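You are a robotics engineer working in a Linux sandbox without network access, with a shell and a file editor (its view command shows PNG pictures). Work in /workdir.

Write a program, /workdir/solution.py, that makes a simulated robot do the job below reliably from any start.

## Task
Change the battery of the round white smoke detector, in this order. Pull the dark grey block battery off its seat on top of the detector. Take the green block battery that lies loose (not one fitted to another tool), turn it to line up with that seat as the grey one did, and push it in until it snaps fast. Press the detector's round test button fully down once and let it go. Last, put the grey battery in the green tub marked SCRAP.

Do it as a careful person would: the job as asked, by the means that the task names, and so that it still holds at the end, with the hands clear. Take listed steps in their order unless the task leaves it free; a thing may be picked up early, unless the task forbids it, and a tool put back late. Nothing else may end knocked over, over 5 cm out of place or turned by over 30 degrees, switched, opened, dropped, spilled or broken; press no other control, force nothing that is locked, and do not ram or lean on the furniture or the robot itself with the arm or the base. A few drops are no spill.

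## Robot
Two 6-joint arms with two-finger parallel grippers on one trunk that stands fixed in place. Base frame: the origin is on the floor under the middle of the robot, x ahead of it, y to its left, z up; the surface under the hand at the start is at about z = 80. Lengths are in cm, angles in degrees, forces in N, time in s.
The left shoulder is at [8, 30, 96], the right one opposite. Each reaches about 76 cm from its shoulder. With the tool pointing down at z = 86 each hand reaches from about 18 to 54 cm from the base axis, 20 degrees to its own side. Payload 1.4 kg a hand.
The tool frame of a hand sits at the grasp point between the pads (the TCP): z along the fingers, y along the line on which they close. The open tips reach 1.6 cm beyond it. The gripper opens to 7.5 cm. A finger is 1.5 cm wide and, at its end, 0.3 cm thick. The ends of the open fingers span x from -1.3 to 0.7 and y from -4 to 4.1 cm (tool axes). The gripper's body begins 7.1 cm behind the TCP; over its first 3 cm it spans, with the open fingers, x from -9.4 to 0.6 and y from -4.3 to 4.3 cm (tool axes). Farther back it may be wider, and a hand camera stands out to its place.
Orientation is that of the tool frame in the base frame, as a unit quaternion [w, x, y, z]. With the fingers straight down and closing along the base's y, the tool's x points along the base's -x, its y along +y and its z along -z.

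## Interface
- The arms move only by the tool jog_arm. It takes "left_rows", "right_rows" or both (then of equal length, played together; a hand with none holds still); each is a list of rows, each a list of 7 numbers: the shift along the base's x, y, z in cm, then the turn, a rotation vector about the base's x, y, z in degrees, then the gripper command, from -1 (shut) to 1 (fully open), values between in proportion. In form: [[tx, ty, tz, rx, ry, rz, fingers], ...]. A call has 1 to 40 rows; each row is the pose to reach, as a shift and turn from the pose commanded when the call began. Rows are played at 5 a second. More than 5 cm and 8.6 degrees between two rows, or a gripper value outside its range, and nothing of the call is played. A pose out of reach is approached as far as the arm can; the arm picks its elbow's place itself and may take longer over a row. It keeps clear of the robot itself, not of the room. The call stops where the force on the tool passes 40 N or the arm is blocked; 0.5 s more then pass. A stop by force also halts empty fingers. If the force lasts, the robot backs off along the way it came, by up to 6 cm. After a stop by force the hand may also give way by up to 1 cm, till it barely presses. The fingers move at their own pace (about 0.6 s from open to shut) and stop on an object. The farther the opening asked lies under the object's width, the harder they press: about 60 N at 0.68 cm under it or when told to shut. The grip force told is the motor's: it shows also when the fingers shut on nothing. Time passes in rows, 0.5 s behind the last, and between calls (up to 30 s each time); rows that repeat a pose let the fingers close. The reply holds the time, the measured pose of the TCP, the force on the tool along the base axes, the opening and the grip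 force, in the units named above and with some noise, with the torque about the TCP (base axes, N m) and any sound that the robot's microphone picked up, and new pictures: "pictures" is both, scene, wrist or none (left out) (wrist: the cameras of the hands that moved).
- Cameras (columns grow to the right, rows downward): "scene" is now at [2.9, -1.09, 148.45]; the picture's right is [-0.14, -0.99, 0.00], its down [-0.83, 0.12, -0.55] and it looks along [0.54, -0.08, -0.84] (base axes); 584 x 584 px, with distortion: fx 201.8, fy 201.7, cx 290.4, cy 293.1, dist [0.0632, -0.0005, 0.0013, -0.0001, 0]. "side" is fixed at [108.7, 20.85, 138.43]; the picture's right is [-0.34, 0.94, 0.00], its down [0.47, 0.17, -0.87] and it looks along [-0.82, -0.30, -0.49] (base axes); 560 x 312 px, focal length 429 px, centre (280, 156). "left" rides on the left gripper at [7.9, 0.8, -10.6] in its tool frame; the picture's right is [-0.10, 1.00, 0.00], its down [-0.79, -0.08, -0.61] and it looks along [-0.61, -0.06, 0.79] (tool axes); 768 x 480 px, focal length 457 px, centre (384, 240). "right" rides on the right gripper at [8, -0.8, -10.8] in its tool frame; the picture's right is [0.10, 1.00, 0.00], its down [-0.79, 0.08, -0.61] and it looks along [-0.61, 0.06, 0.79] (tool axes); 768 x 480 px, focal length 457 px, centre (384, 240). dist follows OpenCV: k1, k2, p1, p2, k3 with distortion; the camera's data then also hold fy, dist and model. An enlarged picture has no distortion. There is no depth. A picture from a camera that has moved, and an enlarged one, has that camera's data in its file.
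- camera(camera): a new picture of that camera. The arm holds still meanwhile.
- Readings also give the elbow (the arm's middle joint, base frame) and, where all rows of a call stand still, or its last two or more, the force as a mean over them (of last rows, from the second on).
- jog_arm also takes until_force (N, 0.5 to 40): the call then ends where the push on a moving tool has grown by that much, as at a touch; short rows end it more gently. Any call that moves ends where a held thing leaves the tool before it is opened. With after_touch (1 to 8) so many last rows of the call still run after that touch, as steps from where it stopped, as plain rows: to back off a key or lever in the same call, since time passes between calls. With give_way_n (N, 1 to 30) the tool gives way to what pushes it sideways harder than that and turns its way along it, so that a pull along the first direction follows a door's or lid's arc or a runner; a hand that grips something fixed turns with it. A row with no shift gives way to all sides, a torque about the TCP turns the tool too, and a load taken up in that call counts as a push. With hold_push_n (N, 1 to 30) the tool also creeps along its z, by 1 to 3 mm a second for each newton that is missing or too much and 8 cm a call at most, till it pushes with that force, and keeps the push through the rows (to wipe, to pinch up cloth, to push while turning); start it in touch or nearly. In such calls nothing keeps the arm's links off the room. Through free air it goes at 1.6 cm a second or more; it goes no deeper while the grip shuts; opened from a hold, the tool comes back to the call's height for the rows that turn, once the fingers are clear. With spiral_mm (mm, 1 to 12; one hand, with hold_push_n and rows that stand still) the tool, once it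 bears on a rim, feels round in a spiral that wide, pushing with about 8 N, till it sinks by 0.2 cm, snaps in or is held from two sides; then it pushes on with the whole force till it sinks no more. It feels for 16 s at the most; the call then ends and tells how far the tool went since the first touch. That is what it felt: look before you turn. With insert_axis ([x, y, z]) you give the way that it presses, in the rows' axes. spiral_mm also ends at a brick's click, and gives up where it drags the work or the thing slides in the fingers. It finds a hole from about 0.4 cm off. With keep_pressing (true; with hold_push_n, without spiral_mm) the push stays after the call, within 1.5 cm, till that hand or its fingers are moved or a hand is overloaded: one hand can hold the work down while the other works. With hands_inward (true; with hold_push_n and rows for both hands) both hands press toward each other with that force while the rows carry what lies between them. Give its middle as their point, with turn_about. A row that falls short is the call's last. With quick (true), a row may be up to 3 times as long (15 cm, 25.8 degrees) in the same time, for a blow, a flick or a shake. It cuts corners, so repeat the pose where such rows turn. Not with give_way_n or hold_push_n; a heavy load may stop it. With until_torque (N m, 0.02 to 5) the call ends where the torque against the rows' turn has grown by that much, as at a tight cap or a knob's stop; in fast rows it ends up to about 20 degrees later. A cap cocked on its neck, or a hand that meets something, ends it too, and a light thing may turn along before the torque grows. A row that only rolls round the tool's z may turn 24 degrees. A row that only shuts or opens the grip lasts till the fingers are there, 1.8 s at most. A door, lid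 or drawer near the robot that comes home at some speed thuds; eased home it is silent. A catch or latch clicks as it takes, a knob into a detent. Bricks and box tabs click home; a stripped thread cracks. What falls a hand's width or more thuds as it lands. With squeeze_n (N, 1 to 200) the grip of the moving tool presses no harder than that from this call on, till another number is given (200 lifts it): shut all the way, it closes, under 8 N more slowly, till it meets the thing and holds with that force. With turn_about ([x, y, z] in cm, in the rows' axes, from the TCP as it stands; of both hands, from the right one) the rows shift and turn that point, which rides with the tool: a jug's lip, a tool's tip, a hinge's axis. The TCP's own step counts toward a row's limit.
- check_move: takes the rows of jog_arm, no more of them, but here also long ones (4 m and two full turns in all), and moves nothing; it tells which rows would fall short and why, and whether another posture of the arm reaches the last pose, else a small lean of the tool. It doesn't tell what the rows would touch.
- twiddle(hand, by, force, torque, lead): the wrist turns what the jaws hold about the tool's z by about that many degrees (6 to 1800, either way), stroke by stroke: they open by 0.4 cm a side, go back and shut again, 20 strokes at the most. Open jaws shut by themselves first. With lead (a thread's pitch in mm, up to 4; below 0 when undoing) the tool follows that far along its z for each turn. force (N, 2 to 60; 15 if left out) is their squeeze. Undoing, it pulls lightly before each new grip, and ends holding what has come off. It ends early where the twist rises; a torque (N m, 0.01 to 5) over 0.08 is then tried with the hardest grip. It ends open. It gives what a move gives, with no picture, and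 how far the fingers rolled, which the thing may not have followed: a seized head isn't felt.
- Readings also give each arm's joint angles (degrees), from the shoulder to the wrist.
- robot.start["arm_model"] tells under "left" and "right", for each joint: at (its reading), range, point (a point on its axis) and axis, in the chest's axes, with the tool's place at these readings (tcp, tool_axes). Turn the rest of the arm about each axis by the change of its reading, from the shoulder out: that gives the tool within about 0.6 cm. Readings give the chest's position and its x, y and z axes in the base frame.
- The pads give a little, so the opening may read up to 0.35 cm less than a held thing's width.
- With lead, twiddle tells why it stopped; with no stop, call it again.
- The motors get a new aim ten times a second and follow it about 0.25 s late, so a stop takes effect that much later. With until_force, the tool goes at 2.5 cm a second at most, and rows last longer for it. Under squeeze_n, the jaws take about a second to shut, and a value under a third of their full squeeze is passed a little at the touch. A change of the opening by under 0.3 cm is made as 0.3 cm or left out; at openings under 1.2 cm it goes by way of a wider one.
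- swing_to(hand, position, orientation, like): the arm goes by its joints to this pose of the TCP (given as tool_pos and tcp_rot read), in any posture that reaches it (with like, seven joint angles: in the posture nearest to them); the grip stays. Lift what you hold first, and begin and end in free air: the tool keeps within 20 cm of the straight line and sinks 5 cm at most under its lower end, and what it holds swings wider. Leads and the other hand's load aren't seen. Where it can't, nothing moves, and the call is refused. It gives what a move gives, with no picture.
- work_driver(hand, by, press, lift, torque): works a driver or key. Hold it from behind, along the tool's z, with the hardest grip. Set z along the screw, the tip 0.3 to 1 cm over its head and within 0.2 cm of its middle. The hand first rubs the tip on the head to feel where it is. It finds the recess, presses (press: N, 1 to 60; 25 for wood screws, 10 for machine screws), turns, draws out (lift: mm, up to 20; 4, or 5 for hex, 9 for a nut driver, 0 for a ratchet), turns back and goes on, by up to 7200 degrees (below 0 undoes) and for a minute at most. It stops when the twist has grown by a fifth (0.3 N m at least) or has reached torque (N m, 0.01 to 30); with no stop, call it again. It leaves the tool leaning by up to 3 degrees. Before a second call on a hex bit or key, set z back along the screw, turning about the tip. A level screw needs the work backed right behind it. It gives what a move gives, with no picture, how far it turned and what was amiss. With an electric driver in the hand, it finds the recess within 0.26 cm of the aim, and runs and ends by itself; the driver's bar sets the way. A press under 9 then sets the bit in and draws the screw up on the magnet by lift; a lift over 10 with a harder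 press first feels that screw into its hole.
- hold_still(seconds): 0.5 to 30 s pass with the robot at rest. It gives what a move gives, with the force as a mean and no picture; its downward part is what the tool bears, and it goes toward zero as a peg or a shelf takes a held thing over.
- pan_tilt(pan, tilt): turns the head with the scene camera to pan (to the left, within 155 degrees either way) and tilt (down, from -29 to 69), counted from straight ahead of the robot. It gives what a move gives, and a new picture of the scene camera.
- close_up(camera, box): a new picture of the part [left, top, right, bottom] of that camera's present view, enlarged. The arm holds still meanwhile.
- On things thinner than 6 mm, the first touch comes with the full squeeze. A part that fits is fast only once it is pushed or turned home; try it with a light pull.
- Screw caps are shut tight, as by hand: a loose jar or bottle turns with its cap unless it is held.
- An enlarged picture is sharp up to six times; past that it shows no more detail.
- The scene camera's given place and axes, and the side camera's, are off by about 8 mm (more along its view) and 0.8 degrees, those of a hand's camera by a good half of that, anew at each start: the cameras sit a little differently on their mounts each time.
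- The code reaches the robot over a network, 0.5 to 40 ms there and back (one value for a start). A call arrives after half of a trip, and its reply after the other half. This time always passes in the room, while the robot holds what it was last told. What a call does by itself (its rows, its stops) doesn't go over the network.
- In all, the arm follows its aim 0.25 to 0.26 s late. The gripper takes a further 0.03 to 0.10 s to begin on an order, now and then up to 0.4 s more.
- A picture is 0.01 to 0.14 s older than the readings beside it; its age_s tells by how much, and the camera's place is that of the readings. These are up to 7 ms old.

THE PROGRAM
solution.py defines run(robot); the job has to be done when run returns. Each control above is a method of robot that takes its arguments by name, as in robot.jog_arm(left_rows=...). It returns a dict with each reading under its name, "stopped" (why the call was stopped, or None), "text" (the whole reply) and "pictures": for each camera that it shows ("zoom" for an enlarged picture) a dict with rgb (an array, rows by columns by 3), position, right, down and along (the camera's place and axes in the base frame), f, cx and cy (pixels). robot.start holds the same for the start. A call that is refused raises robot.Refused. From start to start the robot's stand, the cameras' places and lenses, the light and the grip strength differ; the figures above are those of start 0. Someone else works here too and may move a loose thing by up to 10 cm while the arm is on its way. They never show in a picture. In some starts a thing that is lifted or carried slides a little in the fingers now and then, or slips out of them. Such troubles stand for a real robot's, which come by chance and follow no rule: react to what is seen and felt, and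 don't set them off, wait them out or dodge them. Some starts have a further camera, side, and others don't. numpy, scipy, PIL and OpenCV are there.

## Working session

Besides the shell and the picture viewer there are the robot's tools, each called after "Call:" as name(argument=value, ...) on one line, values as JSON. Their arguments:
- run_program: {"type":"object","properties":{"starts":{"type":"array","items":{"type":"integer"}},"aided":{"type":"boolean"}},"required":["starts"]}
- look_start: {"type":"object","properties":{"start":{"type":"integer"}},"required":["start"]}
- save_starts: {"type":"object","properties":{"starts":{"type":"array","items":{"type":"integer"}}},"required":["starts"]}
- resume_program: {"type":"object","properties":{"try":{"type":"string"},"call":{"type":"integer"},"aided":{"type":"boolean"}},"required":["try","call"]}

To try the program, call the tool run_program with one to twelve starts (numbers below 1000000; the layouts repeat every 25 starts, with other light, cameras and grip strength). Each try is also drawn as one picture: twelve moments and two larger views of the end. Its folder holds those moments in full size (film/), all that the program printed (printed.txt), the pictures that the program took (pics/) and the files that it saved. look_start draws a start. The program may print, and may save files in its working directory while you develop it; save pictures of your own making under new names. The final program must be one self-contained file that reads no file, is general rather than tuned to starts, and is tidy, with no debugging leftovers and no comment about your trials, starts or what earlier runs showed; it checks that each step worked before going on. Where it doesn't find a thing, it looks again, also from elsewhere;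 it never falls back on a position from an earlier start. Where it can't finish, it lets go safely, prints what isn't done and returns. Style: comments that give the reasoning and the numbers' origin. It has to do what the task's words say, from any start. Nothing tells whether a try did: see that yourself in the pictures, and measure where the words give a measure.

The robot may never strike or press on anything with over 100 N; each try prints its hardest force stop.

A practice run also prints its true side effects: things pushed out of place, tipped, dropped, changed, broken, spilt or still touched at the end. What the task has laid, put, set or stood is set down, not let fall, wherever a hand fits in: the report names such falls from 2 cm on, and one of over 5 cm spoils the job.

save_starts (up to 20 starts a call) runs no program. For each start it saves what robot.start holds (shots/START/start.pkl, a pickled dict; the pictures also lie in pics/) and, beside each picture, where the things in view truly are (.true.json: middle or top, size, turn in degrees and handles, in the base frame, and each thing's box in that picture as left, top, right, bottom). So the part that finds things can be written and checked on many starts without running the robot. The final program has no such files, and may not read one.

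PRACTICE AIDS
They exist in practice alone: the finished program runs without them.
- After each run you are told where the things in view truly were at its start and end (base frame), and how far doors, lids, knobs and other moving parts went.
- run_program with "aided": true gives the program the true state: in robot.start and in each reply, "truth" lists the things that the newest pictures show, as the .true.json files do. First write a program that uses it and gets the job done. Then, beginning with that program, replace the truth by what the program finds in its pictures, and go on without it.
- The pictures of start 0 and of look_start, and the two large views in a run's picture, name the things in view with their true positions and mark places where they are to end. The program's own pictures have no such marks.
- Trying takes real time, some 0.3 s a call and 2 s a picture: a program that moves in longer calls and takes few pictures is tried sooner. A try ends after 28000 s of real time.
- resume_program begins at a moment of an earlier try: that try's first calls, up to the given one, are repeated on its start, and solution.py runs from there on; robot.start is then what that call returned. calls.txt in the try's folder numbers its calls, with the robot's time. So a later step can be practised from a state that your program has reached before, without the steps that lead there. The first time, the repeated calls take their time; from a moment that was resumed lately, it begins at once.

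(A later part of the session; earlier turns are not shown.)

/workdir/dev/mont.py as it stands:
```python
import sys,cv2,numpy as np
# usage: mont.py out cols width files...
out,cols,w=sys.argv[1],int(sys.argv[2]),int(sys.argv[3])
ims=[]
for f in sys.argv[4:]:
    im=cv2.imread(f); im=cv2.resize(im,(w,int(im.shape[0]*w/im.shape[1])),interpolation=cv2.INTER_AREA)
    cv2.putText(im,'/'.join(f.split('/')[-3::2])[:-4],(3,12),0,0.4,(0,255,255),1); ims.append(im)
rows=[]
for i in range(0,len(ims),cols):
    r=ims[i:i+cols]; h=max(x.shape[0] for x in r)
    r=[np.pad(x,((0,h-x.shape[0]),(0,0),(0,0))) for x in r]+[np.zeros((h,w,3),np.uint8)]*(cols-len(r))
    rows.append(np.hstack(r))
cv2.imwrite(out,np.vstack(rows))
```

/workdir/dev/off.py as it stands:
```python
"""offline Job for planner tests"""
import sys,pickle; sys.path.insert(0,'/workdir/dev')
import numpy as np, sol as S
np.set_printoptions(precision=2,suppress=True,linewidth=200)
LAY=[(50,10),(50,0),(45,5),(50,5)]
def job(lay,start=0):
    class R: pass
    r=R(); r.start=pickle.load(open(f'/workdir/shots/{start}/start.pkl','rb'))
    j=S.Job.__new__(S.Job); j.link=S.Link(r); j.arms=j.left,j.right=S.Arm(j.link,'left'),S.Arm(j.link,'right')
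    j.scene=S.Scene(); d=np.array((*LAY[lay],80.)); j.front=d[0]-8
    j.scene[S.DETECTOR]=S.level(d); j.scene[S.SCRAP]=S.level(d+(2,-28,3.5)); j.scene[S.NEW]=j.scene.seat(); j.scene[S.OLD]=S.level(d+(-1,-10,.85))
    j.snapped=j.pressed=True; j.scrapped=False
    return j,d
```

```bash
cd /workdir; grep -n "INSIDE\|^TUB\|^BATTERY\|^FINGER\|^TIP\|^RACKS" -A1 dev/p1_vision.py | head -60; for s in 82 84 85 86 87 88 89; do echo "== $s"; sed -n '/DROPPED/,$p' runs/062_start$s/log.txt | grep -e '>>' -e drag_plan -e 'locate scrap' -e find_in_tub -e ' pick ' | sed 's/  */ /g; s/ d \[[^]]*\]//' | cut -c1-150 | head -24; done
```

```text
95:BATTERY = np.array([2.3, 1.3, 0.85])      # half sizes; its origin is its middle
96:TUB = np.array([7.2, 10.2, 3.5])          # half sizes at the rim; its origin is its middle
97:INSIDE = TUB - (0.9, 0.9, 0.0)            # ... and within its walls
98:TUB_FLOOR = 0.3                           # thickness
99-RADIUS, TOP = 5.5, 3.0                    # the detector; its origin is the middle of its foot
--
104:TIP = 1.57                                # the finger tips lie this far beyond the TCP
105-# A finger's outline for its own camera, down the back and up the pad (y counts from the pad).
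106:FINGER = np.array([[0.79, 1.32, -3.03], [0.67, 0.70, -1.22], [0.61, 0.25, TIP],
107-                   [0.53, 0.0, TIP], [-0.62, 0.0, TIP], [-2.84, 0.0, -1.39]])
108:FINGER_ROOT = np.array([[1.0, 2.4, -5.7], [1.1, 0.0, -7.1], [-7.0, 0.0, -7.1]])
109:RACKS = np.array([(x, y, z) for x, z in ((1, -6), (1, -8)) for y in (-6, 6)])    # that drive them
110-
--
231:FINGERS = Thing("the fingers", open_fingers_outline, "light", 30)
232-
== 82
[72 t99] >> --- DROPPED at -0.6 4.1 [51.1, -19.3, 82.7] y13.0 t0
[83 t110] locate scrap tub 1.00/0.39 [ 51.48 -22.62 83.53] [ 1.5 0.2 -0.5] | true [52.0, -23.0, 83.5] y-90.0 t0 o029
[83 t110] find_in_tub True [ 50.53 -19.31 81.15] [51.1, -19.3, 82.7] y13.0 t0
[85 t115] pick ['right', 'the grey battery', (1, 1, 10)]
[96 t130] >> setback: the right hand does not get to its place
[110 t150] locate scrap tub 1.00/0.39 [ 51.58 -22.6 83.42] [ 0.2 0.3 -0.5] | true [52.0, -23.0, 83.5] y-90.0 t0 o057
[110 t150] find_in_tub True [ 51.38 -19.11 81.15] [51.8, -19.2, 82.7] y16.0 t0
[112 t155] pick ['right', 'the grey battery', (1, 1, 22)]
[130 t177] locate scrap tub 1.00/0.43 [ 51.58 -23.14 83.38] [-0.6 0.3 -1. ] | true [51.9, -23.0, 83.5] y-90.0 t0 o064
[143 t193] locate scrap tub 1.00/0.52 [ 51.71 -23.02 83.95] [ 0.8 0.6 -0.4] | true [51.9, -23.0, 83.5] y-90.0 t0 o065
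[145 t198] >> --- OK [52.9, -23.7, 82.0] y1.0 t19
== 84
[74 t101] >> --- DROPPED at -1.7 7.0 [50.6, -19.7, 81.7] y0.0 t90
[85 t112] locate scrap tub 1.00/0.41 [ 52.53 -30.33 82.99] [-0.4 0.7 0.8] | true [52.0, -28.0, 83.5] y-90.0 t0 o029
[85 t112] find_in_tub True [ 50.95 -22.21 81.6 ] [50.6, -19.7, 81.7] y0.0 t90
[87 t116] drag_plan right -90.0 0.0 [-0. -5. 0.]
[115 t152] locate scrap tub 1.00/0.40 [ 52.5 -30.3 83.49] [-0.1 0.4 0.8] | true [52.0, -28.0, 83.5] y-90.0 t0 o048
[115 t152] find_in_tub True [ 50.88 -21.91 81.15] [50.6, -19.8, 81.7] y0.0 t90
[117 t156] drag_plan right 20.0 25.0 [-0. -5. 0.]
[119 t160] >> setback: the grey battery lies otherwise than expected
[119 t160] drag_plan right 20.0 25.0 [-0. -5. 0.]
[149 t196] locate scrap tub 1.00/0.42 [ 52.5 -30.31 83.47] [-0.1 0.3 0.8] | true [52.0, -28.0, 83.5] y-90.0 t0 o075
[149 t196] find_in_tub True [ 50.94 -21.92 81.15] [50.6, -19.8, 81.7] y0.0 t90
[151 t201] drag_plan right 90.0 45.0 [-1.5 -2.6 0. ]
[177 t239] locate scrap tub 1.00/0.43 [ 51.66 -31.99 83.53] [-0.1 0.2 -1.8] | true [51.2, -29.6, 83.5] y-93.0 t0 o098
[177 t239] find_in_tub False [50.1, -20.9, 81.7] y-5.0 t90
[193 t259] >> setback: the grey battery is not to be seen
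[204 t269] locate scrap tub 1.00/0.42 [ 51.65 -32.04 83.49] [-0.1 0. -1.8] | true [51.2, -29.6, 83.5] y-93.0 t0 o125
[204 t269] find_in_tub False [50.1, -20.9, 81.7] y-5.0 t90
[223 t290] >> setback: the grey battery is not to be seen
[234 t299] locate scrap tub 1.00/0.41 [ 51.65 -32.05 83.52] [ 0.1 -0. -1.8] | true [51.2, -29.6, 83.5] y-93.0 t0 o157
[234 t299] find_in_tub False [50.1, -20.9, 81.7] y-5.0 t90
[252 t320] >> setback: the grey battery is not to be seen
[263 t330] locate scrap tub 1.00/0.43 [ 51.63 -32.05 83.47] [-0.1 0.1 -1.8] | true [51.2, -29.6, 83.5] y-93.0 t0 o188
[263 t330] find_in_tub False [50.1, -20.9, 81.7] y-5.0 t90
[281 t352] >> setback: the grey battery is not to be seen
== 85
[76 t102] >> --- DROPPED at 0.8 0.5 [47.2, -24.3, 81.7] y-27.0 t90
[87 t112] locate scrap tub 1.00/0.31 [ 46.42 -23.44 83.43] [-0.3 -0.1 -1.5] | true [47.0, -23.0, 83.5] y-90.0 t0 o027
[87 t112] find_in_tub True [ 46.46 -27.38 81.15] [47.2, -24.3, 81.7] y-27.0 t90
[89 t117] pick ['right', 'the grey battery', (1, 1, 10)]
[91 t120] >> setback: the grey battery lies otherwise than expected
[91 t120] pick ['right', 'the grey battery', (2, -1, 10)]
[105 t136] locate scrap tub 1.00/0.45 [ 46.93 -23.11 83.38] [-2.5 -3.3 0.1] | true [47.0, -23.0, 83.5] y-90.0 t0 o039
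[121 t154] locate scrap tub 1.00/0.52 [ 46.99 -23.31 83.11] [ 0.1 0.2 -0.2] | true [47.0, -23.0, 83.5] y-90.0 t0 o040
[123 t156] >> --- OK [50.4, -22.8, 81.7] y0.0 t90
== 86
[73 t100] >> --- DROPPED at 2.9 0.0 [56.7, -30.1, 81.2] y81.0 t0
[83 t100] drag_plan left -0.0 45.0 [-5. 0. 0.]
[89 t122] >> setback: the grey battery is not where it was
[102 t139] locate scrap tub 1.00/0.33 [ 50.66 -24.05 83.56] [-0.6 0.2 0.3] | true [52.0, -23.0, 83.5] y-90.0 t0 o048
[102 t139] find_in_tub True [ 53.88 -35.9 81.3 ] [56.7, -30.1, 81.2] y81.0 t0
[104 t144] pick ['right', 'the grey battery', (0, -1, 40)]
[110 t158] >> setback: the grey battery is not where it was
[124 t176] locate scrap tub 1.00/0.34 [ 50.67 -24.06 83.54] [-0.7 0.1 0.3] | true [52.0, -22.9, 83.5] y-90.0 t0 o072
[124 t176] find_in_tub True [ 55.45 -32.78 81.6 ] [56.7, -30.0, 81.2] y81.0 t0
[126 t181] >> setback: the grey battery lies where the fingers cannot get at it
[137 t196] locate scrap tub 1.00/0.33 [ 50.69 -24.06 83.59] [-0.3 0.3 0.2] | true [52.0, -22.9, 83.5] y-90.0 t0 o091
[137 t196] find_in_tub True [ 55.47 -32.7 81.6 ] [56.7, -30.0, 81.2] y81.0 t0
[139 t200] drag_plan right -20.0 25.0 [-2.5 4.33 0. ]
[141 t204] >> setback: the grey battery lies otherwise than expected
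[141 t204] drag_plan right -60.0 45.0 [-1.5 2.6 0. ]
[166 t237] locate scrap tub 1.00/0.32 [ 48.65 -21.17 83.47] [-0.2 0.2 0.4] | true [50.1, -20.2, 83.5] y-90.0 t0 o116
[166 t237] find_in_tub True [ 53.42 -29.72 81.6 ] [54.8, -27.2, 81.2] y82.0 t0
[168 t242] drag_plan right 90.0 0.0 [-2.5 4.33 0. ]
[168 t242] >> setback: the right arm does not reach that far
[179 t253] locate scrap tub 1.00/0.33 [ 48.63 -21.17 83.49] [0.1 0.2 0.4] | true [50.1, -20.2, 83.5] y-90.0 t0 o135
[179 t253] find_in_tub True [ 53.52 -29.05 81.6 ] [54.8, -27.2, 81.2] y82.0 t0
[181 t258] drag_plan right 90.0 10.0 [-4.33 2.5 0. ]
[181 t258] >> setback: the right arm does not reach that far
[192 t269] locate scrap tub 1.00/0.33 [ 48.67 -21.17 83.53] [0. 0.3 0.3] | true [50.1, -20.2, 83.5] y-90.0 t0 o154
== 87
[75 t104] >> --- DROPPED at -1.5 6.4 [47.9, -12.9, 82.2] y-14.0 t25
[86 t114] locate scrap tub 1.00/0.35 [ 52.86 -16.95 83.69] [ 0.6 -0. 0.7] | true [52.0, -18.0, 83.5] y-90.0 t0 o028
[86 t114] find_in_tub True [ 48.74 -12.31 81.6 ] [47.9, -12.9, 82.2] y-14.0 t25
[88 t119] drag_plan right -90.0 0.0 [ 4.33 -2.5 0. ]
[90 t125] >> setback: the grey battery lies otherwise than expected
[90 t125] drag_plan right -90.0 0.0 [ 4.33 -2.5 0. ]
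[113 t157] locate scrap tub 1.00/0.34 [ 53.2 -17.13 83.5 ] [ 0.1 -0. 0.7] | true [52.3, -18.2, 83.5] y-90.0 t0 o055
[113 t157] find_in_tub True [ 53.05 -14.46 81.6 ] [52.2, -15.4, 81.9] y-14.0 t47
[115 t162] pick ['right', 'the grey battery', (2, -1, 22)]
[127 t178] locate scrap tub 1.00/0.53 [ 53.18 -17.3 83.15] [-0.2 -0.9 0.4] | true [52.4, -18.1, 83.5] y-90.0 t0 o065
[146 t200] locate scrap tub 1.00/0.57 [ 53.12 -17.31 83.48] [-0.1 0.4 0.3] | true [52.4, -18.1, 83.5] y-90.0 t0 o066
[148 t206] >> --- OK [55.9, -19.1, 81.7] y0.0 t90
== 88
[77 t113] >> --- DROPPED at 0.5 1.3 [49.8, -30.6, 81.8] y-65.0 t150
[88 t123] locate scrap tub 1.00/0.46 [ 52.5 -27.26 83.74] [1.2 1.1 0.1] | true [52.0, -28.0, 83.5] y-90.0 t0 o029
[88 t123] find_in_tub True [ 50.25 -30.41 81.15] [49.8, -30.6, 81.8] y-65.0 t150
[90 t129] pick ['right', 'the grey battery', (1, -1, 0)]
[101 t145] >> setback: the right hand does not get to its place
[115 t162] locate scrap tub 1.00/0.39 [ 52.67 -27.34 83.68] [-0.2 -0. 0.1] | true [52.0, -28.0, 83.5] y-90.0 t0 o056
[115 t162] find_in_tub True [ 50.57 -30.33 81.15] [49.9, -30.6, 81.8] y-65.0 t150
[117 t168] pick ['right', 'the grey battery', (0, -1, 10)]
[123 t175] >> setback: the grey battery lies otherwise than expected
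[123 t175] pick ['right', 'the grey battery', (2, -1, 0)]
[126 t182] >> setback: the grey battery lies otherwise than expected
[126 t182] pick ['right', 'the grey battery', (0, -1, 10)]
[128 t187] >> setback: the grey battery lies otherwise than expected
[128 t187] pick ['right', 'the grey battery', (2, 1, 0)]
[130 t191] >> setback: the grey battery lies otherwise than expected
[130 t191] pick ['right', 'the grey battery', (0, -1, 10)]
[140 t207] locate scrap tub 1.00/0.40 [ 53.11 -27.57 83.02] [-0.8 -1.7 0.1] | true [52.0, -28.0, 83.5] y-90.0 t0 o087
[154 t222] locate scrap tub 1.00/0.52 [ 53.1 -27.51 83.51] [0.2 0.2 0.1] | true [52.0, -28.0, 83.5] y-90.0 t0 o088
[156 t226] >> --- OK [55.8, -29.0, 81.2] y-91.0 t180
== 89
[73 t97] >> --- DROPPED at 0.9 0.1 [51.7, -25.1, 82.8] y170.0 t119
[84 t107] locate scrap tub 0.93/0.47 [ 47.48 -20.41 83.78] [ 3.3 -0.5 -0.8] | true [47.0, -23.0, 83.5] y-90.0 t0 o027
[84 t107] find_in_tub True [ 52.14 -23.63 81.6 ] [51.7, -25.1, 82.8] y170.0 t119
[86 t112] drag_plan right -60.0 25.0 [-5. 0. 0.]
[88 t116] >> setback: the grey battery lies otherwise than expected
[88 t116] drag_plan right 60.0 25.0 [-5. 0. 0.]
[90 t122] >> setback: the grey battery lies otherwise than expected
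[90 t122] drag_plan right -60.0 25.0 [-5. 0. 0.]
[92 t128] >> setback: the grey battery is not where it was
[103 t142] locate scrap tub 1.00/0.47 [ 47.56 -20.22 83.36] [ 1.7 0.2 -0.9] | true [47.0, -23.0, 83.5] y-90.0 t0 o056
[103 t142] find_in_tub True [ 52.36 -23.66 81.6 ] [51.7, -25.1, 82.8] y170.0 t119
[105 t147] drag_plan right 60.0 25.0 [-5. 0. 0.]
[107 t151] >> setback: the grey battery is not where it was
[119 t165] locate scrap tub 1.00/0.42 [ 47.59 -20.19 83.54] [-0.1 -0. -0.8] | true [47.0, -23.0, 83.5] y-90.0 t0 o077
[119 t165] find_in_tub True [ 52.35 -23.49 81.6 ] [51.7, -25.1, 82.8] y170.0 t119
[121 t169] drag_plan right -60.0 25.0 [-5. 0. 0.]
[155 t210] locate scrap tub 1.00/0.44 [ 47.73 -20.23 83.45] [ 0.2 0. -0.3] | true [47.2, -23.1, 83.5] y-89.0 t0 o098
[155 t210] find_in_tub True [ 46.64 -22.86 81.15] [46.1, -25.2, 81.2] y-180.0 t180
[157 t215] pick ['right', 'the grey battery', (1, 1, 10)]
[167 t228] locate scrap tub 1.00/0.50 [ 47.56 -20.84 83. ] [-2.4 0.7 -0.1] | true [47.1, -23.1, 83.5] y-90.0 t0 o109
[182 t244] locate scrap tub 1.00/0.56 [ 47.53 -20.78 83.92] [ 0.6 0.4 -0.3] | true [47.1, -23.1, 83.5] y-90.0 t0 o110
[184 t247] >> --- OK [50.4, -23.2, 81.2] y-179.0 t180
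```

```bash
cd /workdir; cat dev/exp_resume10.py; cat dev/wrap.py | head -120; python3 dev/mont.py view/a.jpg 2 700 runs/062_start84/o029.jpg runs/062_start84/o098.jpg runs/062_start86/o048.jpg runs/062_start83/o048.jpg
```

```text
import sys; sys.path.insert(0,'/workdir/dev')
import wrap, numpy as np
from wrap import S
S.SETBACKS=5
def main(robot):
    j=wrap.resumed(robot,10,(7.5,0)); arm=j.right
    arm.offset=np.array([0.95,-0.93,-0.97]); arm.twist=S.turn(np.array([-6.4,1.1,-1.]))
    j.snapped=j.pressed=True
    j.scene[S.OLD]=S.level((43.5,-4.8,80.85))
    j.work()
def run(robot): wrap.run(robot,main)
"""dev wrapper: logs to log.txt, saves overlays"""
import sys, time, traceback, pickle, os; sys.path.insert(0,'/workdir/dev')
import numpy as np, cv2, sol as S, dbg
np.set_printoptions(precision=2,suppress=True,linewidth=220)
TM={}; LOG=None; N=[0]; J=[None]; T={}; CALLS=[0]; LINK=[None]; KEEP=[]
def log(*a): print(*a,file=LOG,flush=True)
def hook(cls,name,after=None,before=None):
    f=getattr(cls,name)
    def g(*a,**k):
        if before: before(*a,**k)
        r=f(*a,**k)
        if after: after(r,*a,**k)
        return r
    setattr(cls,name,g)
def clock(): return f"[{CALLS[0]} t{LINK[0].readings['clock'] if LINK[0] else 0:.0f}]"
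def on_call(r,self,control,**k):
    LINK[0]=self
    CALLS[0]+=1; TM[control]=TM.get(control,0)+time.time()-TM['t']; TM['n'+control]=TM.get('n'+control,0)+1
    for t in r.get('truth',[]) or []: T[t['name']]=t
    for n in ('left','right'):
        if n+'_rows' in k and n+'_joint angles' in r and r[n+'_joint angles'][3]<42: log(clock(),'    elbow',n,r[n+'_joint angles'][3],r[n+'_tool_pos'],len(k[n+'_rows']))
    for l in r.get('text','').split('\n'):
        if l.startswith('heard') or 'out of reach' in l or 'short by' in l: log(clock(),l)
    if r.get('stopped'): log(clock(),'STOPPED',r['stopped'])
def tr(n):
    t=T.get(n); return f"{t['centre']} y{t['yaw']} t{t['tilt']}" if t else ''
NAMES={'the smoke detector':'smoke detector','the grey battery':'grey block battery','the green battery':'green block battery','the scrap tub':'green offcut tub'}
def save(view,thing,pose):
    N[0]+=1; cv2.imwrite(f'o{N[0]:03d}.jpg',dbg.overlay(S,view,[(thing,pose)])); return f'o{N[0]:03d}'
def ps(p): return f"{p.p} {S.angles(p.R).round(1)}"
def on_locate(r,view,thing,guess,spread,radius): log(clock(),'  locate',thing.name[4:],f'{r.share:.2f}/{r.shown:.2f}',ps(r.pose),'d',(r.pose-guess).round(1),'| true',tr(NAMES[thing.name]),save(view,thing,r.pose))
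def on_above(r,self,view,thing,point): log(clock(),'  above',thing.name[4:],f'{r.share:.2f}/{r.shown:.2f}',ps(r.pose),'| true',tr(NAMES[thing.name]),save(view,thing,r.pose))
def on_arm(tag):
    def f(r,arm,*a,**k):
        tgt=a[0] if a and isinstance(a[0],S.Pose) else None
        e='' if tgt is None else ((arm.reading()-tgt) if tag=='push' else (arm.pose()-tgt))
        log(clock(),'  ',tag,arm.name[0],[x for x in a if np.isscalar(x)],arm.pose().p,'err',e,'F',arm.link.readings[arm.name+'_contact_force'],'w',arm.width())
    return f
def on_miss(r,job,arm):
    g,d=T.get('green block battery'),T.get('smoke detector'); t=''
    if g and d:
        D=S.level(d['centre'],d['yaw']); tm=D.local(np.array(g['centre']))-[0,2,3.95-(d['centre'][2]-80)]
        t=f"true {D.R@tm} yaw {g['yaw']-d['yaw']:.1f} tilt {g['tilt']}"
    log(clock(),'  MISS',r,t)
def show(x):
    if isinstance(x,S.Pose): return ps(x)
    if isinstance(x,S.Way): return tuple(x)
    return getattr(x,'name',None) or x
STEPS=('survey','pin_detector','pull_off','move_aside','take','push_home','fit_new','press_button','scrap_old','pick','close_on','peer_into_tub','seek','carry','release','let_go','drag_clear')
def install():
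    hook(S.Link,'call',on_call,lambda *a,**k: TM.__setitem__('t',time.time())); hook(S,'locate',on_locate); hook(S.Scene,'fit_near',on_above)
    for n in ('settle','touch_down','push','fingers'): hook(S.Arm,n,on_arm(n))
    f0=S.Arm.settle
    def st(arm,pose,*a,**k):
        try: return f0(arm,pose,*a,**k)
        except S.Setback:
            log(clock(),'   FAILED settle',arm.name[0],arm.pose().p,'err',arm.pose()-pose,'F',arm.link.readings[arm.name+'_contact_force']); raise
    S.Arm.settle=st
    hook(S.Arm,'take_in',lambda r,a,p: a.width()>7.4 and log(clock(),'  mount',a.name,f'{a.mount.share:.2f}',ps(a.mount.pose)))
    hook(S.Arm,'align',lambda r,a,*x: log(clock(),'    align',a.name,a.offset,S.angles(a.twist).round(1)))
    def sc(s,v,p):
        if s.lettering is None or S.unit(v.camera.p-p.p)@p.R[:,2]<.35: return '-'
        t=S.top_strip(v,p,2.1,.7); return f"{cv2.matchTemplate(t,s.lettering,cv2.TM_CCOEFF_NORMED).max():.2f}*{t.std()/s.lettering.std():.2f}"
    hook(S.Scene,'oriented',lambda r,s,v,b: log(clock(),'    oriented',ps(r),[sc(s,v,r@f) for f in S.FLIPS]))
    hook(S.Scene,'find_in_tub',lambda r,s,v: log(clock(),'    find_in_tub',r,s[S.OLD].p if r else '',tr('grey block battery')))
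    hook(S.Scene,'free_floor',lambda r,*a: log(clock(),'    free_floor',r))
    hook(S.Job,'miss',on_miss)
    hook(S.Job,'travel',lambda r,j,a,p,*x: p.p[2]>99.5 and log(clock(),'    parklag',a.name,np.linalg.norm(a.aim.p-a.reading().p).round(2)))
    hook(S.Job,'drag_plan',lambda r,*a: log(clock(),'    drag_plan',r[0].name,S.bearing(S.Pose(R=r[1])).round(),S.between(r[1][:,2],-S.UP).round(),r[2]))
    hook(S.Job,'__init__',before=lambda j,r: J.__setitem__(0,j))
    for n in STEPS: hook(S.Job,n,before=lambda j,*a,n=n,**k: log(clock(),n,[show(x) for x in a]))
    S.print=lambda *a: (print(*a),log(clock(),'>>',*a))
def run(robot,main=None):
    global LOG
    LOG=open('log.txt','w'); install(); t=time.time()
    try: (main or S.run)(robot)
    except Exception:
        log(traceback.format_exc()); raise
    finally: log(clock(),'END real',round(time.time()-t),{k:round(v) for k,v in TM.items() if k!='t'})

def resumed(robot,start,opening=(7.5,7.5),mounts=None):
    """a Job on a resumed try"""
    s0=pickle.load(open(f'/workdir/shots/{start}/start.pkl','rb'))
    st=dict(robot.start)
    if 'left_tool_pos' not in st: st=dict(robot.hold_still(seconds=0.5))
    class Fake:
        def __getattr__(s,n): return s0 if n=='start' else getattr(robot,n)
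    j=S.Job(Fake())
    j.link.readings={**s0,**st}
    for arm,o in zip(j.arms,opening): arm.aim=arm.reading(); arm.opening=o
    return j

def letter(j):
    """take the print from the parked grey battery"""
    j.survey(); p=j.scene[S.OLD]; v=j.head.look(p.p+S.corners(np.array([11.,15,1])))
    j.scene.lettering=S.top_strip(v,S.nearest_flip(p,j.scene.seat()),1.75,.4)
```

View /workdir/view/a.jpg

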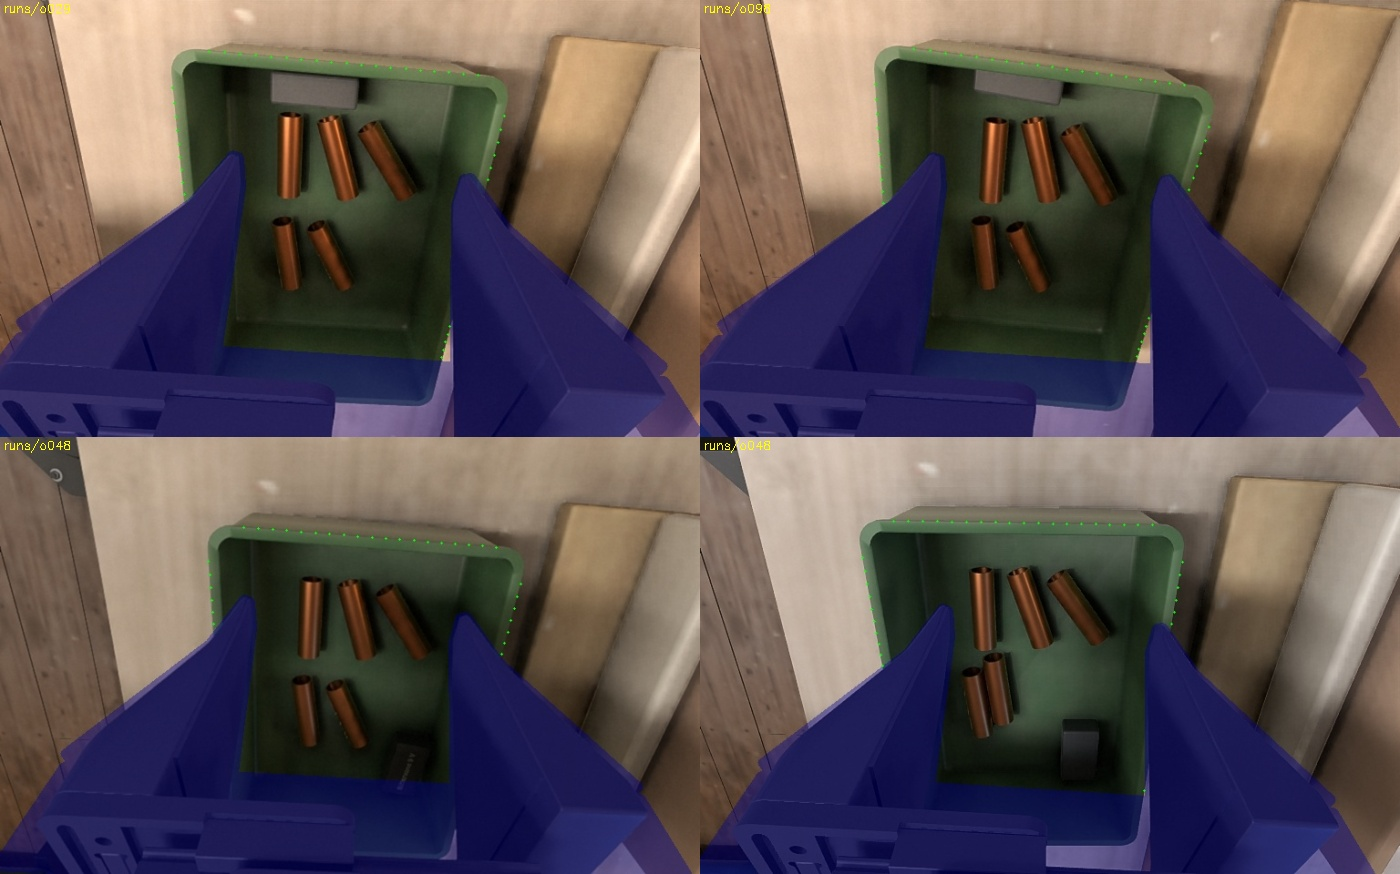

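```bash
cd /workdir; cat dev/t16.py; sed -n 1,94p dev/p1_vision.py
```

```text
"""offline: map of the tub: . grasp, d drag then grasp, D drag then none, X nothing"""
from off import *
from multiprocessing import Pool
def one(a):
    lay,yaw,x=a; j,d=job(lay); row=''
    for y in np.arange(8,-8.1,-2):
        b=S.level(d+(2+x,-28+y,1.15),yaw); j.scene[S.OLD]=b
        if S.room_in_tub(j.scene[S.SCRAP].local(b.points(S.corners(S.BATTERY)))).min()<-.3: row+=' '; continue
        if j.way_to_take(j.right,S.OLD,b): row+='.'; continue
        try:
            arm,ax,sh=j.drag_plan(S.OLD); row+='d' if j.way_to_take(j.right,S.OLD,b.shifted(sh)) else 'D'
        except S.Setback: row+='X'
    return row
if __name__=='__main__':
  xs=(5,4,2,0,-2,-4,-5)
  with Pool() as p:
    for yaw in (0,45,90):
        R=p.map(one,[(lay,yaw,x) for x in xs for lay in (0,1,2)])
        print('yaw',yaw)
        for i,x in enumerate(xs): print(f'{x:4d}',*R[3*i:3*i+3],sep=' | ',flush=True)
"""Change the battery of a smoke detector, test it, and scrap the old battery.

The detector stands loose, so the right hand pins it while the left pulls the grey battery off.
The left hand parks that battery on the bench, fits the green one and presses the button; the
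right hand, the only one that reaches the tub, then sets the grey battery down in it.

The arms' readings are some millimetres and degrees off, while the seat forgives about 2 mm and
3 degrees. So the head camera only tells where to look, and every grasp and fit is steered by
outlines that are matched in the hand's own camera. Lengths are in cm, angles in degrees.
"""
import re
from collections import namedtuple

import cv2
import numpy as np
from scipy.spatial.transform import Rotation

# ------------------------------------------------------------------------------------ geometry

AHEAD, LEFT, UP = np.eye(3)


def unit(v):
    return v / np.linalg.norm(v, axis=-1, keepdims=True)


def turn(vector):
    return Rotation.from_rotvec(np.radians(vector)).as_matrix()


def angles(matrix):
    return np.degrees(Rotation.from_matrix(matrix).as_rotvec())


def heading(matrix):
    return np.degrees(np.arctan2(matrix[1, 0], matrix[0, 0]))


def between(a, b):
    """The angle between two directions."""
    return np.degrees(np.arctan2(np.linalg.norm(np.cross(a, b)), a @ b))


def apart(a, b):
    """Distance between two points as seen from above."""
    return np.linalg.norm((a - b)[..., :2], axis=-1)


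class Pose:
    """A place p and a set of axes R (its columns)."""

    def __init__(self, p=(0, 0, 0), R=np.eye(3)):
        self.p, self.R = np.array(p, float), R

    def __matmul__(self, other):
        return Pose(self.points(other.p), self.R @ other.R)

    def __add__(self, step):
        """Shifted and turned in place by six numbers, as in a row of jog_arm."""
        return Pose(self.p + step[:3], turn(step[3:]) @ self.R)

    def __sub__(self, other):
        return np.r_[self.p - other.p, angles(self.R @ other.R.T)]

    def is_near(self, other, distance, angle):
        step = self - other
        return np.linalg.norm(step[:3]) < distance and np.linalg.norm(step[3:]) < angle

    def inverse(self):
        return Pose(-self.p @ self.R, self.R.T)

    def points(self, local):
        return np.asarray(local) @ self.R.T + self.p

    def local(self, points):
        return (points - self.p) @ self.R

    def shifted(self, shift):
        return Pose(self.p + shift, self.R)

    def raised(self, height):
        return self.shifted(height * UP)


def level(p, yaw=0.0):
    return Pose(p, turn(yaw * UP))


# -------------------------------------------------------------------------------------- shapes
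# Sizes are those of the parts themselves, measured in calibrated close-ups. An outline is a
# function of the eye's place in the part's axes. It gives edge points as rows of (point,
# direction of the edge, outward direction), and for each whether its inside is surely darker.

BENCH = 80.0                              # height of the work surface, from the robot's data
```

```bash
cd /workdir; sed -n 95,421p dev/p1_vision.py; cat dev/off.py
```

```text
BATTERY = np.array([2.3, 1.3, 0.85])      # half sizes; its origin is its middle
TUB = np.array([7.2, 10.2, 3.5])          # half sizes at the rim; its origin is its middle
INSIDE = TUB - (0.9, 0.9, 0.0)            # ... and within its walls
TUB_FLOOR = 0.3                           # thickness
RADIUS, TOP = 5.5, 3.0                    # the detector; its origin is the middle of its foot
SEAT = Pose((0.0, 2.0, 3.95))             # a battery that has snapped fast, in those axes
BUTTON = np.array([0.0, -2.2, 3.9])       # middle of the button's top
BUTTON_RADIUS = 1.19
LAMP = np.array([2.785, -1.193, TOP])
TIP = 1.57                                # the finger tips lie this far beyond the TCP
# A finger's outline for its own camera, down the back and up the pad (y counts from the pad).
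FINGER = np.array([[0.79, 1.32, -3.03], [0.67, 0.70, -1.22], [0.61, 0.25, TIP],
                   [0.53, 0.0, TIP], [-0.62, 0.0, TIP], [-2.84, 0.0, -1.39]])
FINGER_ROOT = np.array([[1.0, 2.4, -5.7], [1.1, 0.0, -7.1], [-7.0, 0.0, -7.1]])
RACKS = np.array([(x, y, z) for x, z in ((1, -6), (1, -8)) for y in (-6, 6)])    # that drive them


def corners(half):
    return half * (2 * np.array(list(np.ndindex(2, 2, 2))) - 1)


def extent(battery, direction):
    """Half a battery's size along a direction."""
    return np.abs(direction @ battery.R) @ BATTERY


def squared(battery, direction):
    """A battery turned as little as brings one of its faces square to a direction."""
    face = max(np.r_[battery.R.T, -battery.R.T], key=lambda axis: axis @ direction)
    swing = between(face, direction) * unit(np.cross(face, direction) + 1e-12)
    return Pose(battery.p, turn(swing) @ battery.R)


def line(start, end, outward, step):
    count = max(2, int(np.linalg.norm(end - start) / step))
    points = start + np.outer((np.arange(count) + 0.5) / count, end - start)
    return np.stack(np.broadcast_arrays(points, unit(end - start), outward), 1)


def ring(middle, radius, count):
    angle = (np.arange(count) + 0.5) * 2 * np.pi / count
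    outward = np.c_[np.cos(angle), np.sin(angle), np.zeros(count)]
    return np.stack([middle + radius * outward, np.cross(UP, outward), outward], 1)


def box_edges(eye, half, rounding, step, graze=0.0, axes=(0, 1, 2)):
    """A box's outline: the edges that have one face turned to the eye and the other away.

    A face counts as turned away unless the sine of the eye's angle over it passes graze.
    """
    core, limit, edges = half - rounding, half + graze * np.linalg.norm(eye), []
    for a in axes:
        b, c, along = (a + 1) % 3, (a + 2) % 3, np.eye(3)[a]
        for sign_b, sign_c in ((-1, -1), (-1, 1), (1, -1), (1, 1)):
            if (sign_b * eye[b] > limit[b]) != (sign_c * eye[c] > limit[c]):
                middle = np.zeros(3)
                middle[[b, c]] = sign_b * core[b], sign_c * core[c]
                outward = unit(np.cross(along, middle - eye))
                outward *= np.sign(outward @ middle)
                middle += rounding * outward
                span = (core[a] - 0.1) * along
                edges.append(line(middle - span, middle + span, outward, step))
    return np.concatenate(edges)


def joined(dark, either=()):
    edges = np.concatenate([*dark, *either])
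    return edges, np.arange(len(edges)) < sum(map(len, dark))


def battery_outline(eye):
    """A face seen at under 9 degrees mirrors the bench and loses its own colour."""
    return joined([box_edges(eye, BATTERY, 0.25, 0.12, graze=0.15)])


def tub_outline(eye):
    """Of each wall the rim, or the foot where its outside shows; without the round corners."""
    edges = []
    for outward in (AHEAD, LEFT, -AHEAD, -LEFT):
        middle, span = TUB * (outward + UP), (TUB - 1.3) * np.cross(UP, outward)
        if unit(eye - middle) @ outward > 0.23:
            middle = TUB * (outward - UP) - 0.5 * outward      # the rim stands out over the foot
        edges.append(line(middle - span, middle + span, outward, 0.6))
    return joined(edges)


def detector_outline(eye):
    """The 24 dark vent slots show in any light; lamp and button tell which way it is turned."""
    def facing(edges, slope=0.0):
        return np.sum(unit(eye - edges[:, 0]) * unit(edges[:, 2] + slope * UP), 1)

    slots = []
    for k in range(24):
        slot = level((0, 0, 0), 15 * k) @ Pose((5.545, 0, 0.985))
        seen_from = slot.local(eye)
        if unit(seen_from)[0] > 0.15:
            edges = box_edges(seen_from, np.array([0.04, 0.15, 0.595]), 0.0, 0.25, axes=(1, 2))
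            edges = edges @ slot.R.T
            edges[:, 0] += slot.p
            slots.append(edges)
    rim = ring(TOP * UP, 4.785, 96)
    shoulder = ring(1.93 * UP, 5.478, 96)
    shoulder = shoulder[(facing(shoulder) < 0) & (facing(shoulder, 0.65) > 0.1)]
    foot = ring(0 * UP, 5.485, 72)
    foot = foot[facing(foot) > 0.15]
    # Of the lamp and the button, the foot shows on the near side and the top on the far side.
    lamp = ring(LAMP, 0.426, 20)
    lamp[facing(lamp) < 0, 0, 2] += 0.09
    button = ring(np.r_[BUTTON[:2], TOP], BUTTON_RADIUS, 32)
    far = facing(button) < 0
    grazed = unit(np.cross(button[:, 1], button[:, 0] + 0.8 * UP - eye))
    grazed *= np.sign(np.sum(grazed * (button[:, 2] + UP), 1))[:, None]
    button[far, 0] += ((BUTTON[2] - TOP - 0.2) * UP + 0.2 * (grazed - button[:, 2]))[far]
    return joined([*slots, lamp], [rim, shoulder, foot, button])


def finger_points(points, side, opening):
    return (points + LEFT * opening / 2) * [1, side, 1]


def open_fingers_outline(_eye):
    edges = []
    for side in (-1, 1):
        points = finger_points(FINGER, side, 7.5)
        outward = np.array([LEFT * side, LEFT * side, AHEAD + UP, -LEFT * side, -LEFT * side])
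        edges += [line(*row, 0.12) for row in zip(points, points[1:], outward)]
    return joined(edges)


# channel: what sets it off from its surroundings; detail: pixels a cm at which it is sought.
Thing = namedtuple("Thing", "name outline channel detail")
DETECTOR = Thing("the smoke detector", detector_outline, "light", 16)
OLD = Thing("the grey battery", battery_outline, "light", 16)
NEW = Thing("the green battery", battery_outline, "green", 16)
SCRAP = Thing("the scrap tub", tub_outline, "green", 6)
BATTERIES = OLD, NEW
FINGERS = Thing("the fingers", open_fingers_outline, "light", 30)

# -------------------------------------------------------------------------------------- vision

# shown: the part of an outline that is in view; share: how much of that part was found.
Fit = namedtuple("Fit", "pose shown share")
CLUTTER = 0.4     # the share that stray edges give, and that a hidden part is credited with
GOOD = 0.55       # ... that confirms a thing where it is expected
SURE = 0.85       # ... and that no wrong pose reaches
FAINT = 0.012     # a slope that grain and wood texture reach by themselves
COLOURED = 0.5    # the "colour" of the tub's floor; the grey battery's is under 0.2


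class View:
    """A picture with its camera."""

    def __init__(self, rgb, camera, focal, centre):
        self.rgb, self.camera, self.focal, self.centre = rgb, camera, focal, centre
        self.size = np.array(rgb.shape[1::-1])
        r, g, b = cv2.split(cv2.GaussianBlur(rgb.astype(np.float32), (0, 0), 0.7))
        # Logarithm and ratios make the edges' strength independent of the light. In each
        # channel the thing sought is the darker side; "colour" sets grey off from green and copper.
        colour = 5 * (np.maximum(g, 0.8 * r) - b) / (r + g + b + 15)
        self.channels = {"light": np.log(0.3 * r + 0.55 * g + 0.15 * b + 40),
                         "green": -3 * (g - 0.65 * r - 0.35 * b) / (r + g + b + 60),
                         "colour": np.minimum(colour, COLOURED)}
        self.free = np.ones(rgb.shape[:2], np.uint8)

    @classmethod
    def of(cls, picture, correction=Pose()):
        axes = np.c_[picture["right"], picture["down"], picture["along"]]
        camera = Pose(picture["position"], Rotation.from_matrix(axes).as_matrix())
        centre = np.array([picture["cx"], picture["cy"]]) - 0.5
        return cls(np.asarray(picture["rgb"]), correction @ camera, picture["f"], centre)

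    def detail(self, point):
        return self.focal / self.camera.local(point)[2]

    def reduced(self, point, detail):
        """The same view with no more than so many pixels a cm at that point."""
        scale = detail / self.detail(point)
        if not 0 < scale < 0.9:
            return self
        rgb, free = (cv2.resize(image, None, fx=scale, fy=scale, interpolation=cv2.INTER_AREA)
                     for image in (self.rgb, self.free))
        view = View(rgb, self.camera, self.focal * scale, (self.centre + 0.5) * scale - 0.5)
        view.free = free
        return view

    def project(self, points):
        seen = self.camera.local(points)
        return self.centre + self.focal * seen[..., :2] / np.maximum(seen[..., 2:], 0.5)

    def ray(self, pixel):
        return unit(self.camera.R @ np.r_[(pixel - self.centre) / self.focal, 1])

    def at_height(self, points, height):
        """The points on the same lines of sight that lie at that height."""
        sight = points - self.camera.p
        return self.camera.p + sight * (height - self.camera.p[2]) / sight[..., 2:]

    def box_around(self, points):
        """A box of the picture's own shape, and within it, that shows these points."""
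        pixels = np.clip(self.project(points), 0, self.size)
        low, high = pixels.min(0), pixels.max(0)
        span = self.size * np.clip(np.max((high - low) / self.size), 1 / 6, 1)
        low = np.clip((low + high - span) / 2, 0, self.size - span)
        return [int(v) for v in np.r_[low, low + span]]

    def hide(self, points, all_but=False):
        """Leave out what lies behind this convex body, or all but that; with 4 pixels to spare."""
        hull = cv2.convexHull(np.round(self.project(points)).astype(np.int32))
        body = cv2.fillConvexPoly(np.zeros_like(self.free), hull, 1)
        self.free[body != all_but] = 0
        cv2.polylines(self.free, [hull], True, 0, 8)

    def shows(self, pixels):
        inside = np.all((pixels > 3) & (pixels < self.size - 4), -1)
        cells = np.where(inside[..., None], np.round(pixels), 0).astype(int)
        return inside & (self.free[cells[..., 1], cells[..., 0]] > 0)

    def sample(self, channel, pixels):
        pixels = pixels.astype(np.float32)
        return cv2.remap(self.channels[channel], pixels[..., 0], pixels[..., 1],
                         cv2.INTER_LINEAR, borderMode=cv2.BORDER_REPLICATE)

    def outline(self, thing, pose):
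        """A thing's edge points: in space, in the picture, outward there, and if dark inside."""
        edges, dark = thing.outline(pose.local(self.camera.p))
        points, along, outward = np.swapaxes(edges @ pose.R.T, 0, 1)
        points = points + pose.p
        pixels = self.project(points)
        normals = unit(self.project(points + 0.01 * along) - pixels)[:, ::-1] * [-1, 1]
        flipped = np.sum(normals * (self.project(points + 0.01 * outward) - pixels), 1) < 0
        normals[flipped] *= -1
        return points, pixels, normals, dark


def search(view, thing, guesses, radius):
    """Slide each guess's outline over the picture by up to radius; the poses, best match first.

    Only the edges' directions count, not their contrast. Each has 2 pixels of play, so it is
    enough to try every second pixel.
    """
    view = view.reduced(guesses[0].p, thing.detail)
    smooth = cv2.GaussianBlur(view.channels[thing.channel], (0, 0), 1.0)
    slope = np.dstack([cv2.Sobel(smooth, cv2.CV_32F, *order) / 8 for order in ((1, 0), (0, 1))])
    slope /= np.linalg.norm(slope, axis=2, keepdims=True) + 0.02
    reach = int(radius * view.detail(guesses[0].p) / 2) + 1
    maps = {}
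    for sector, dark in np.ndindex(16, 2):
        match = slope @ np.float32([np.cos(sector * np.pi / 8), np.sin(sector * np.pi / 8)])
        match = (np.maximum(match, 0) if dark else np.abs(match)) ** 3 * view.free
        match = cv2.dilate(match, np.ones((5, 5), np.uint8))
        match = np.where(view.free, match, np.float32(CLUTTER))[::2, ::2]
        maps[sector, dark] = np.pad(match - match.mean(), 2 * reach)
    found, width = [], 2 * reach + 1
    for guess in guesses:
        _, pixels, normals, dark = view.outline(thing, guess)
        sectors = np.round(np.arctan2(normals[:, 1], normals[:, 0]) * 8 / np.pi).astype(int) % 16
        total = np.zeros((width, width), np.float32)
        for (u, v), *key in zip(np.round(pixels / 2).astype(int) + reach, sectors, dark):
            window = maps[tuple(key)][v:v + width, u:u + width]
            if min(u, v) >= 0 and window.shape == total.shape:
                total += window
        shift = 2 * (np.array(np.unravel_index(total.argmax(), total.shape))[::-1] - reach)
        # A shift in the picture is a swing about the camera.
        sight = guess.p - view.camera.p
        swing = turn(np.degrees(np.cross(unit(sight), view.ray(view.project(guess.p) + shift))))
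        found.append((total.max() / len(pixels),
                      Pose(view.camera.p + swing @ sight, swing @ guess.R)))
    return [pose for _, pose in sorted(found, key=lambda item: -item[0])]


def nearest_edges(view, channel, pixels, normals, dark, reach):
    """For each outline point, how far out (in pixels) the picture's edge lies, and its slope."""
    steps = np.arange(-reach - 2, reach + 3)
    across = pixels[:, None] + steps[:, None] * normals[:, None]
    along = normals[:, None, ::-1] * [-1, 1]
    profile = np.mean([view.sample(channel, across + k * along) for k in (-2, 0, 2)], 0)
    slope = (profile[:, 2:] - profile[:, :-2]) / 2
    slope = np.where(dark[:, None], slope, np.abs(slope))
    before, here, after, steps = slope[:, :-2], slope[:, 1:-1], slope[:, 2:], steps[2:-2]
    peaks = np.where((here >= before) & (here > after) & (here > 0), here, 0)
    best = np.argmax(peaks * np.exp(-(steps / reach) ** 2), 1)
    rows = np.arange(len(best))
    before, here, after, peak = (table[rows, best] for table in (before, here, after, peaks))
    fraction = 0.5 * (before - after) / np.minimum(before - 2 * here + after, -1e-9)
    return steps[best] + np.clip(fraction, -1, 1), peak


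def refine(view, thing, start, spread, expected=None):
    """Pull a pose onto the picture's edges by robust least squares.

    spread (3 x cm, 3 x degrees) is how far the pose may be from the expected one (or else from
    the start); it holds what the picture leaves open.
    """
    pose, expected, prior = start, expected or start, np.diag(1 / np.square(spread))
    for reach in (12, 8, 6, 4, 3, 3):
        outline = view.outline(thing, pose)
        shown = view.shows(outline[1])
        if shown.mean() < 0.25:
            return Fit(start, 0.0, 0.0)
        points, pixels, normals, dark = (part[shown] for part in outline)
        offset, slope = nearest_edges(view, thing.channel, pixels, normals, dark, reach)
        moves = np.concatenate([np.tile(np.eye(3)[:, None], (1, len(points), 1)),
                                np.radians(np.cross(np.eye(3)[:, None], points - pose.p))])
        effect = np.sum((view.project(points + 1e-3 * moves) - pixels) * normals, 2).T / 1e-3
        step = np.zeros(6)
        for scatter in np.linspace(reach / 2, max(reach / 5, 0.8), 4):
            outlying = ((offset - effect @ step) / scatter) ** 2
            weight = slope ** 2 / (slope ** 2 + FAINT ** 2) / (2 * scatter * (1 + outlying)) ** 2
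            step = np.linalg.solve(effect.T @ (weight[:, None] * effect) + prior,
                                   effect.T @ (weight * offset) + prior @ (expected - pose))
        pose = pose + step
    found = (np.abs(offset - effect @ step) < 1.5) & (slope > FAINT)
    return Fit(pose, shown.mean(), found.mean())


def best(fits):
    return max(fits, key=lambda fit: fit.shown * (fit.share - CLUTTER))


def locate(view, thing, guess, spread, radius):
    """Find a thing within radius of a guess, in all six degrees of freedom."""
    draws = np.random.default_rng(0).normal(size=(60, 6)) * spread
    starts = search(view, thing, [guess] + [guess + draw for draw in draws], radius)[:4]
    coarse = view.reduced(guess.p, 1.5 * thing.detail)
    fit = best(refine(coarse, thing, start, spread, guess) for start in [guess, *starts])
    fine = view.reduced(guess.p, 8 * thing.detail)
    return fit._replace(pose=refine(fine, thing, fit.pose, spread, guess).pose)
"""offline Job for planner tests"""
import sys,pickle; sys.path.insert(0,'/workdir/dev')
import numpy as np, sol as S
np.set_printoptions(precision=2,suppress=True,linewidth=200)
LAY=[(50,10),(50,0),(45,5),(50,5)]
def job(lay,start=0):
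    class R: pass
    r=R(); r.start=pickle.load(open(f'/workdir/shots/{start}/start.pkl','rb'))
    j=S.Job.__new__(S.Job); j.link=S.Link(r); j.arms=j.left,j.right=S.Arm(j.link,'left'),S.Arm(j.link,'right')
    j.scene=S.Scene(); d=np.array((*LAY[lay],80.)); j.front=d[0]-8
    j.scene[S.DETECTOR]=S.level(d); j.scene[S.SCRAP]=S.level(d+(2,-28,3.5)); j.scene[S.NEW]=j.scene.seat(); j.scene[S.OLD]=S.level(d+(-1,-10,.85))
    j.snapped=j.pressed=True; j.scrapped=False
    return j,d
```

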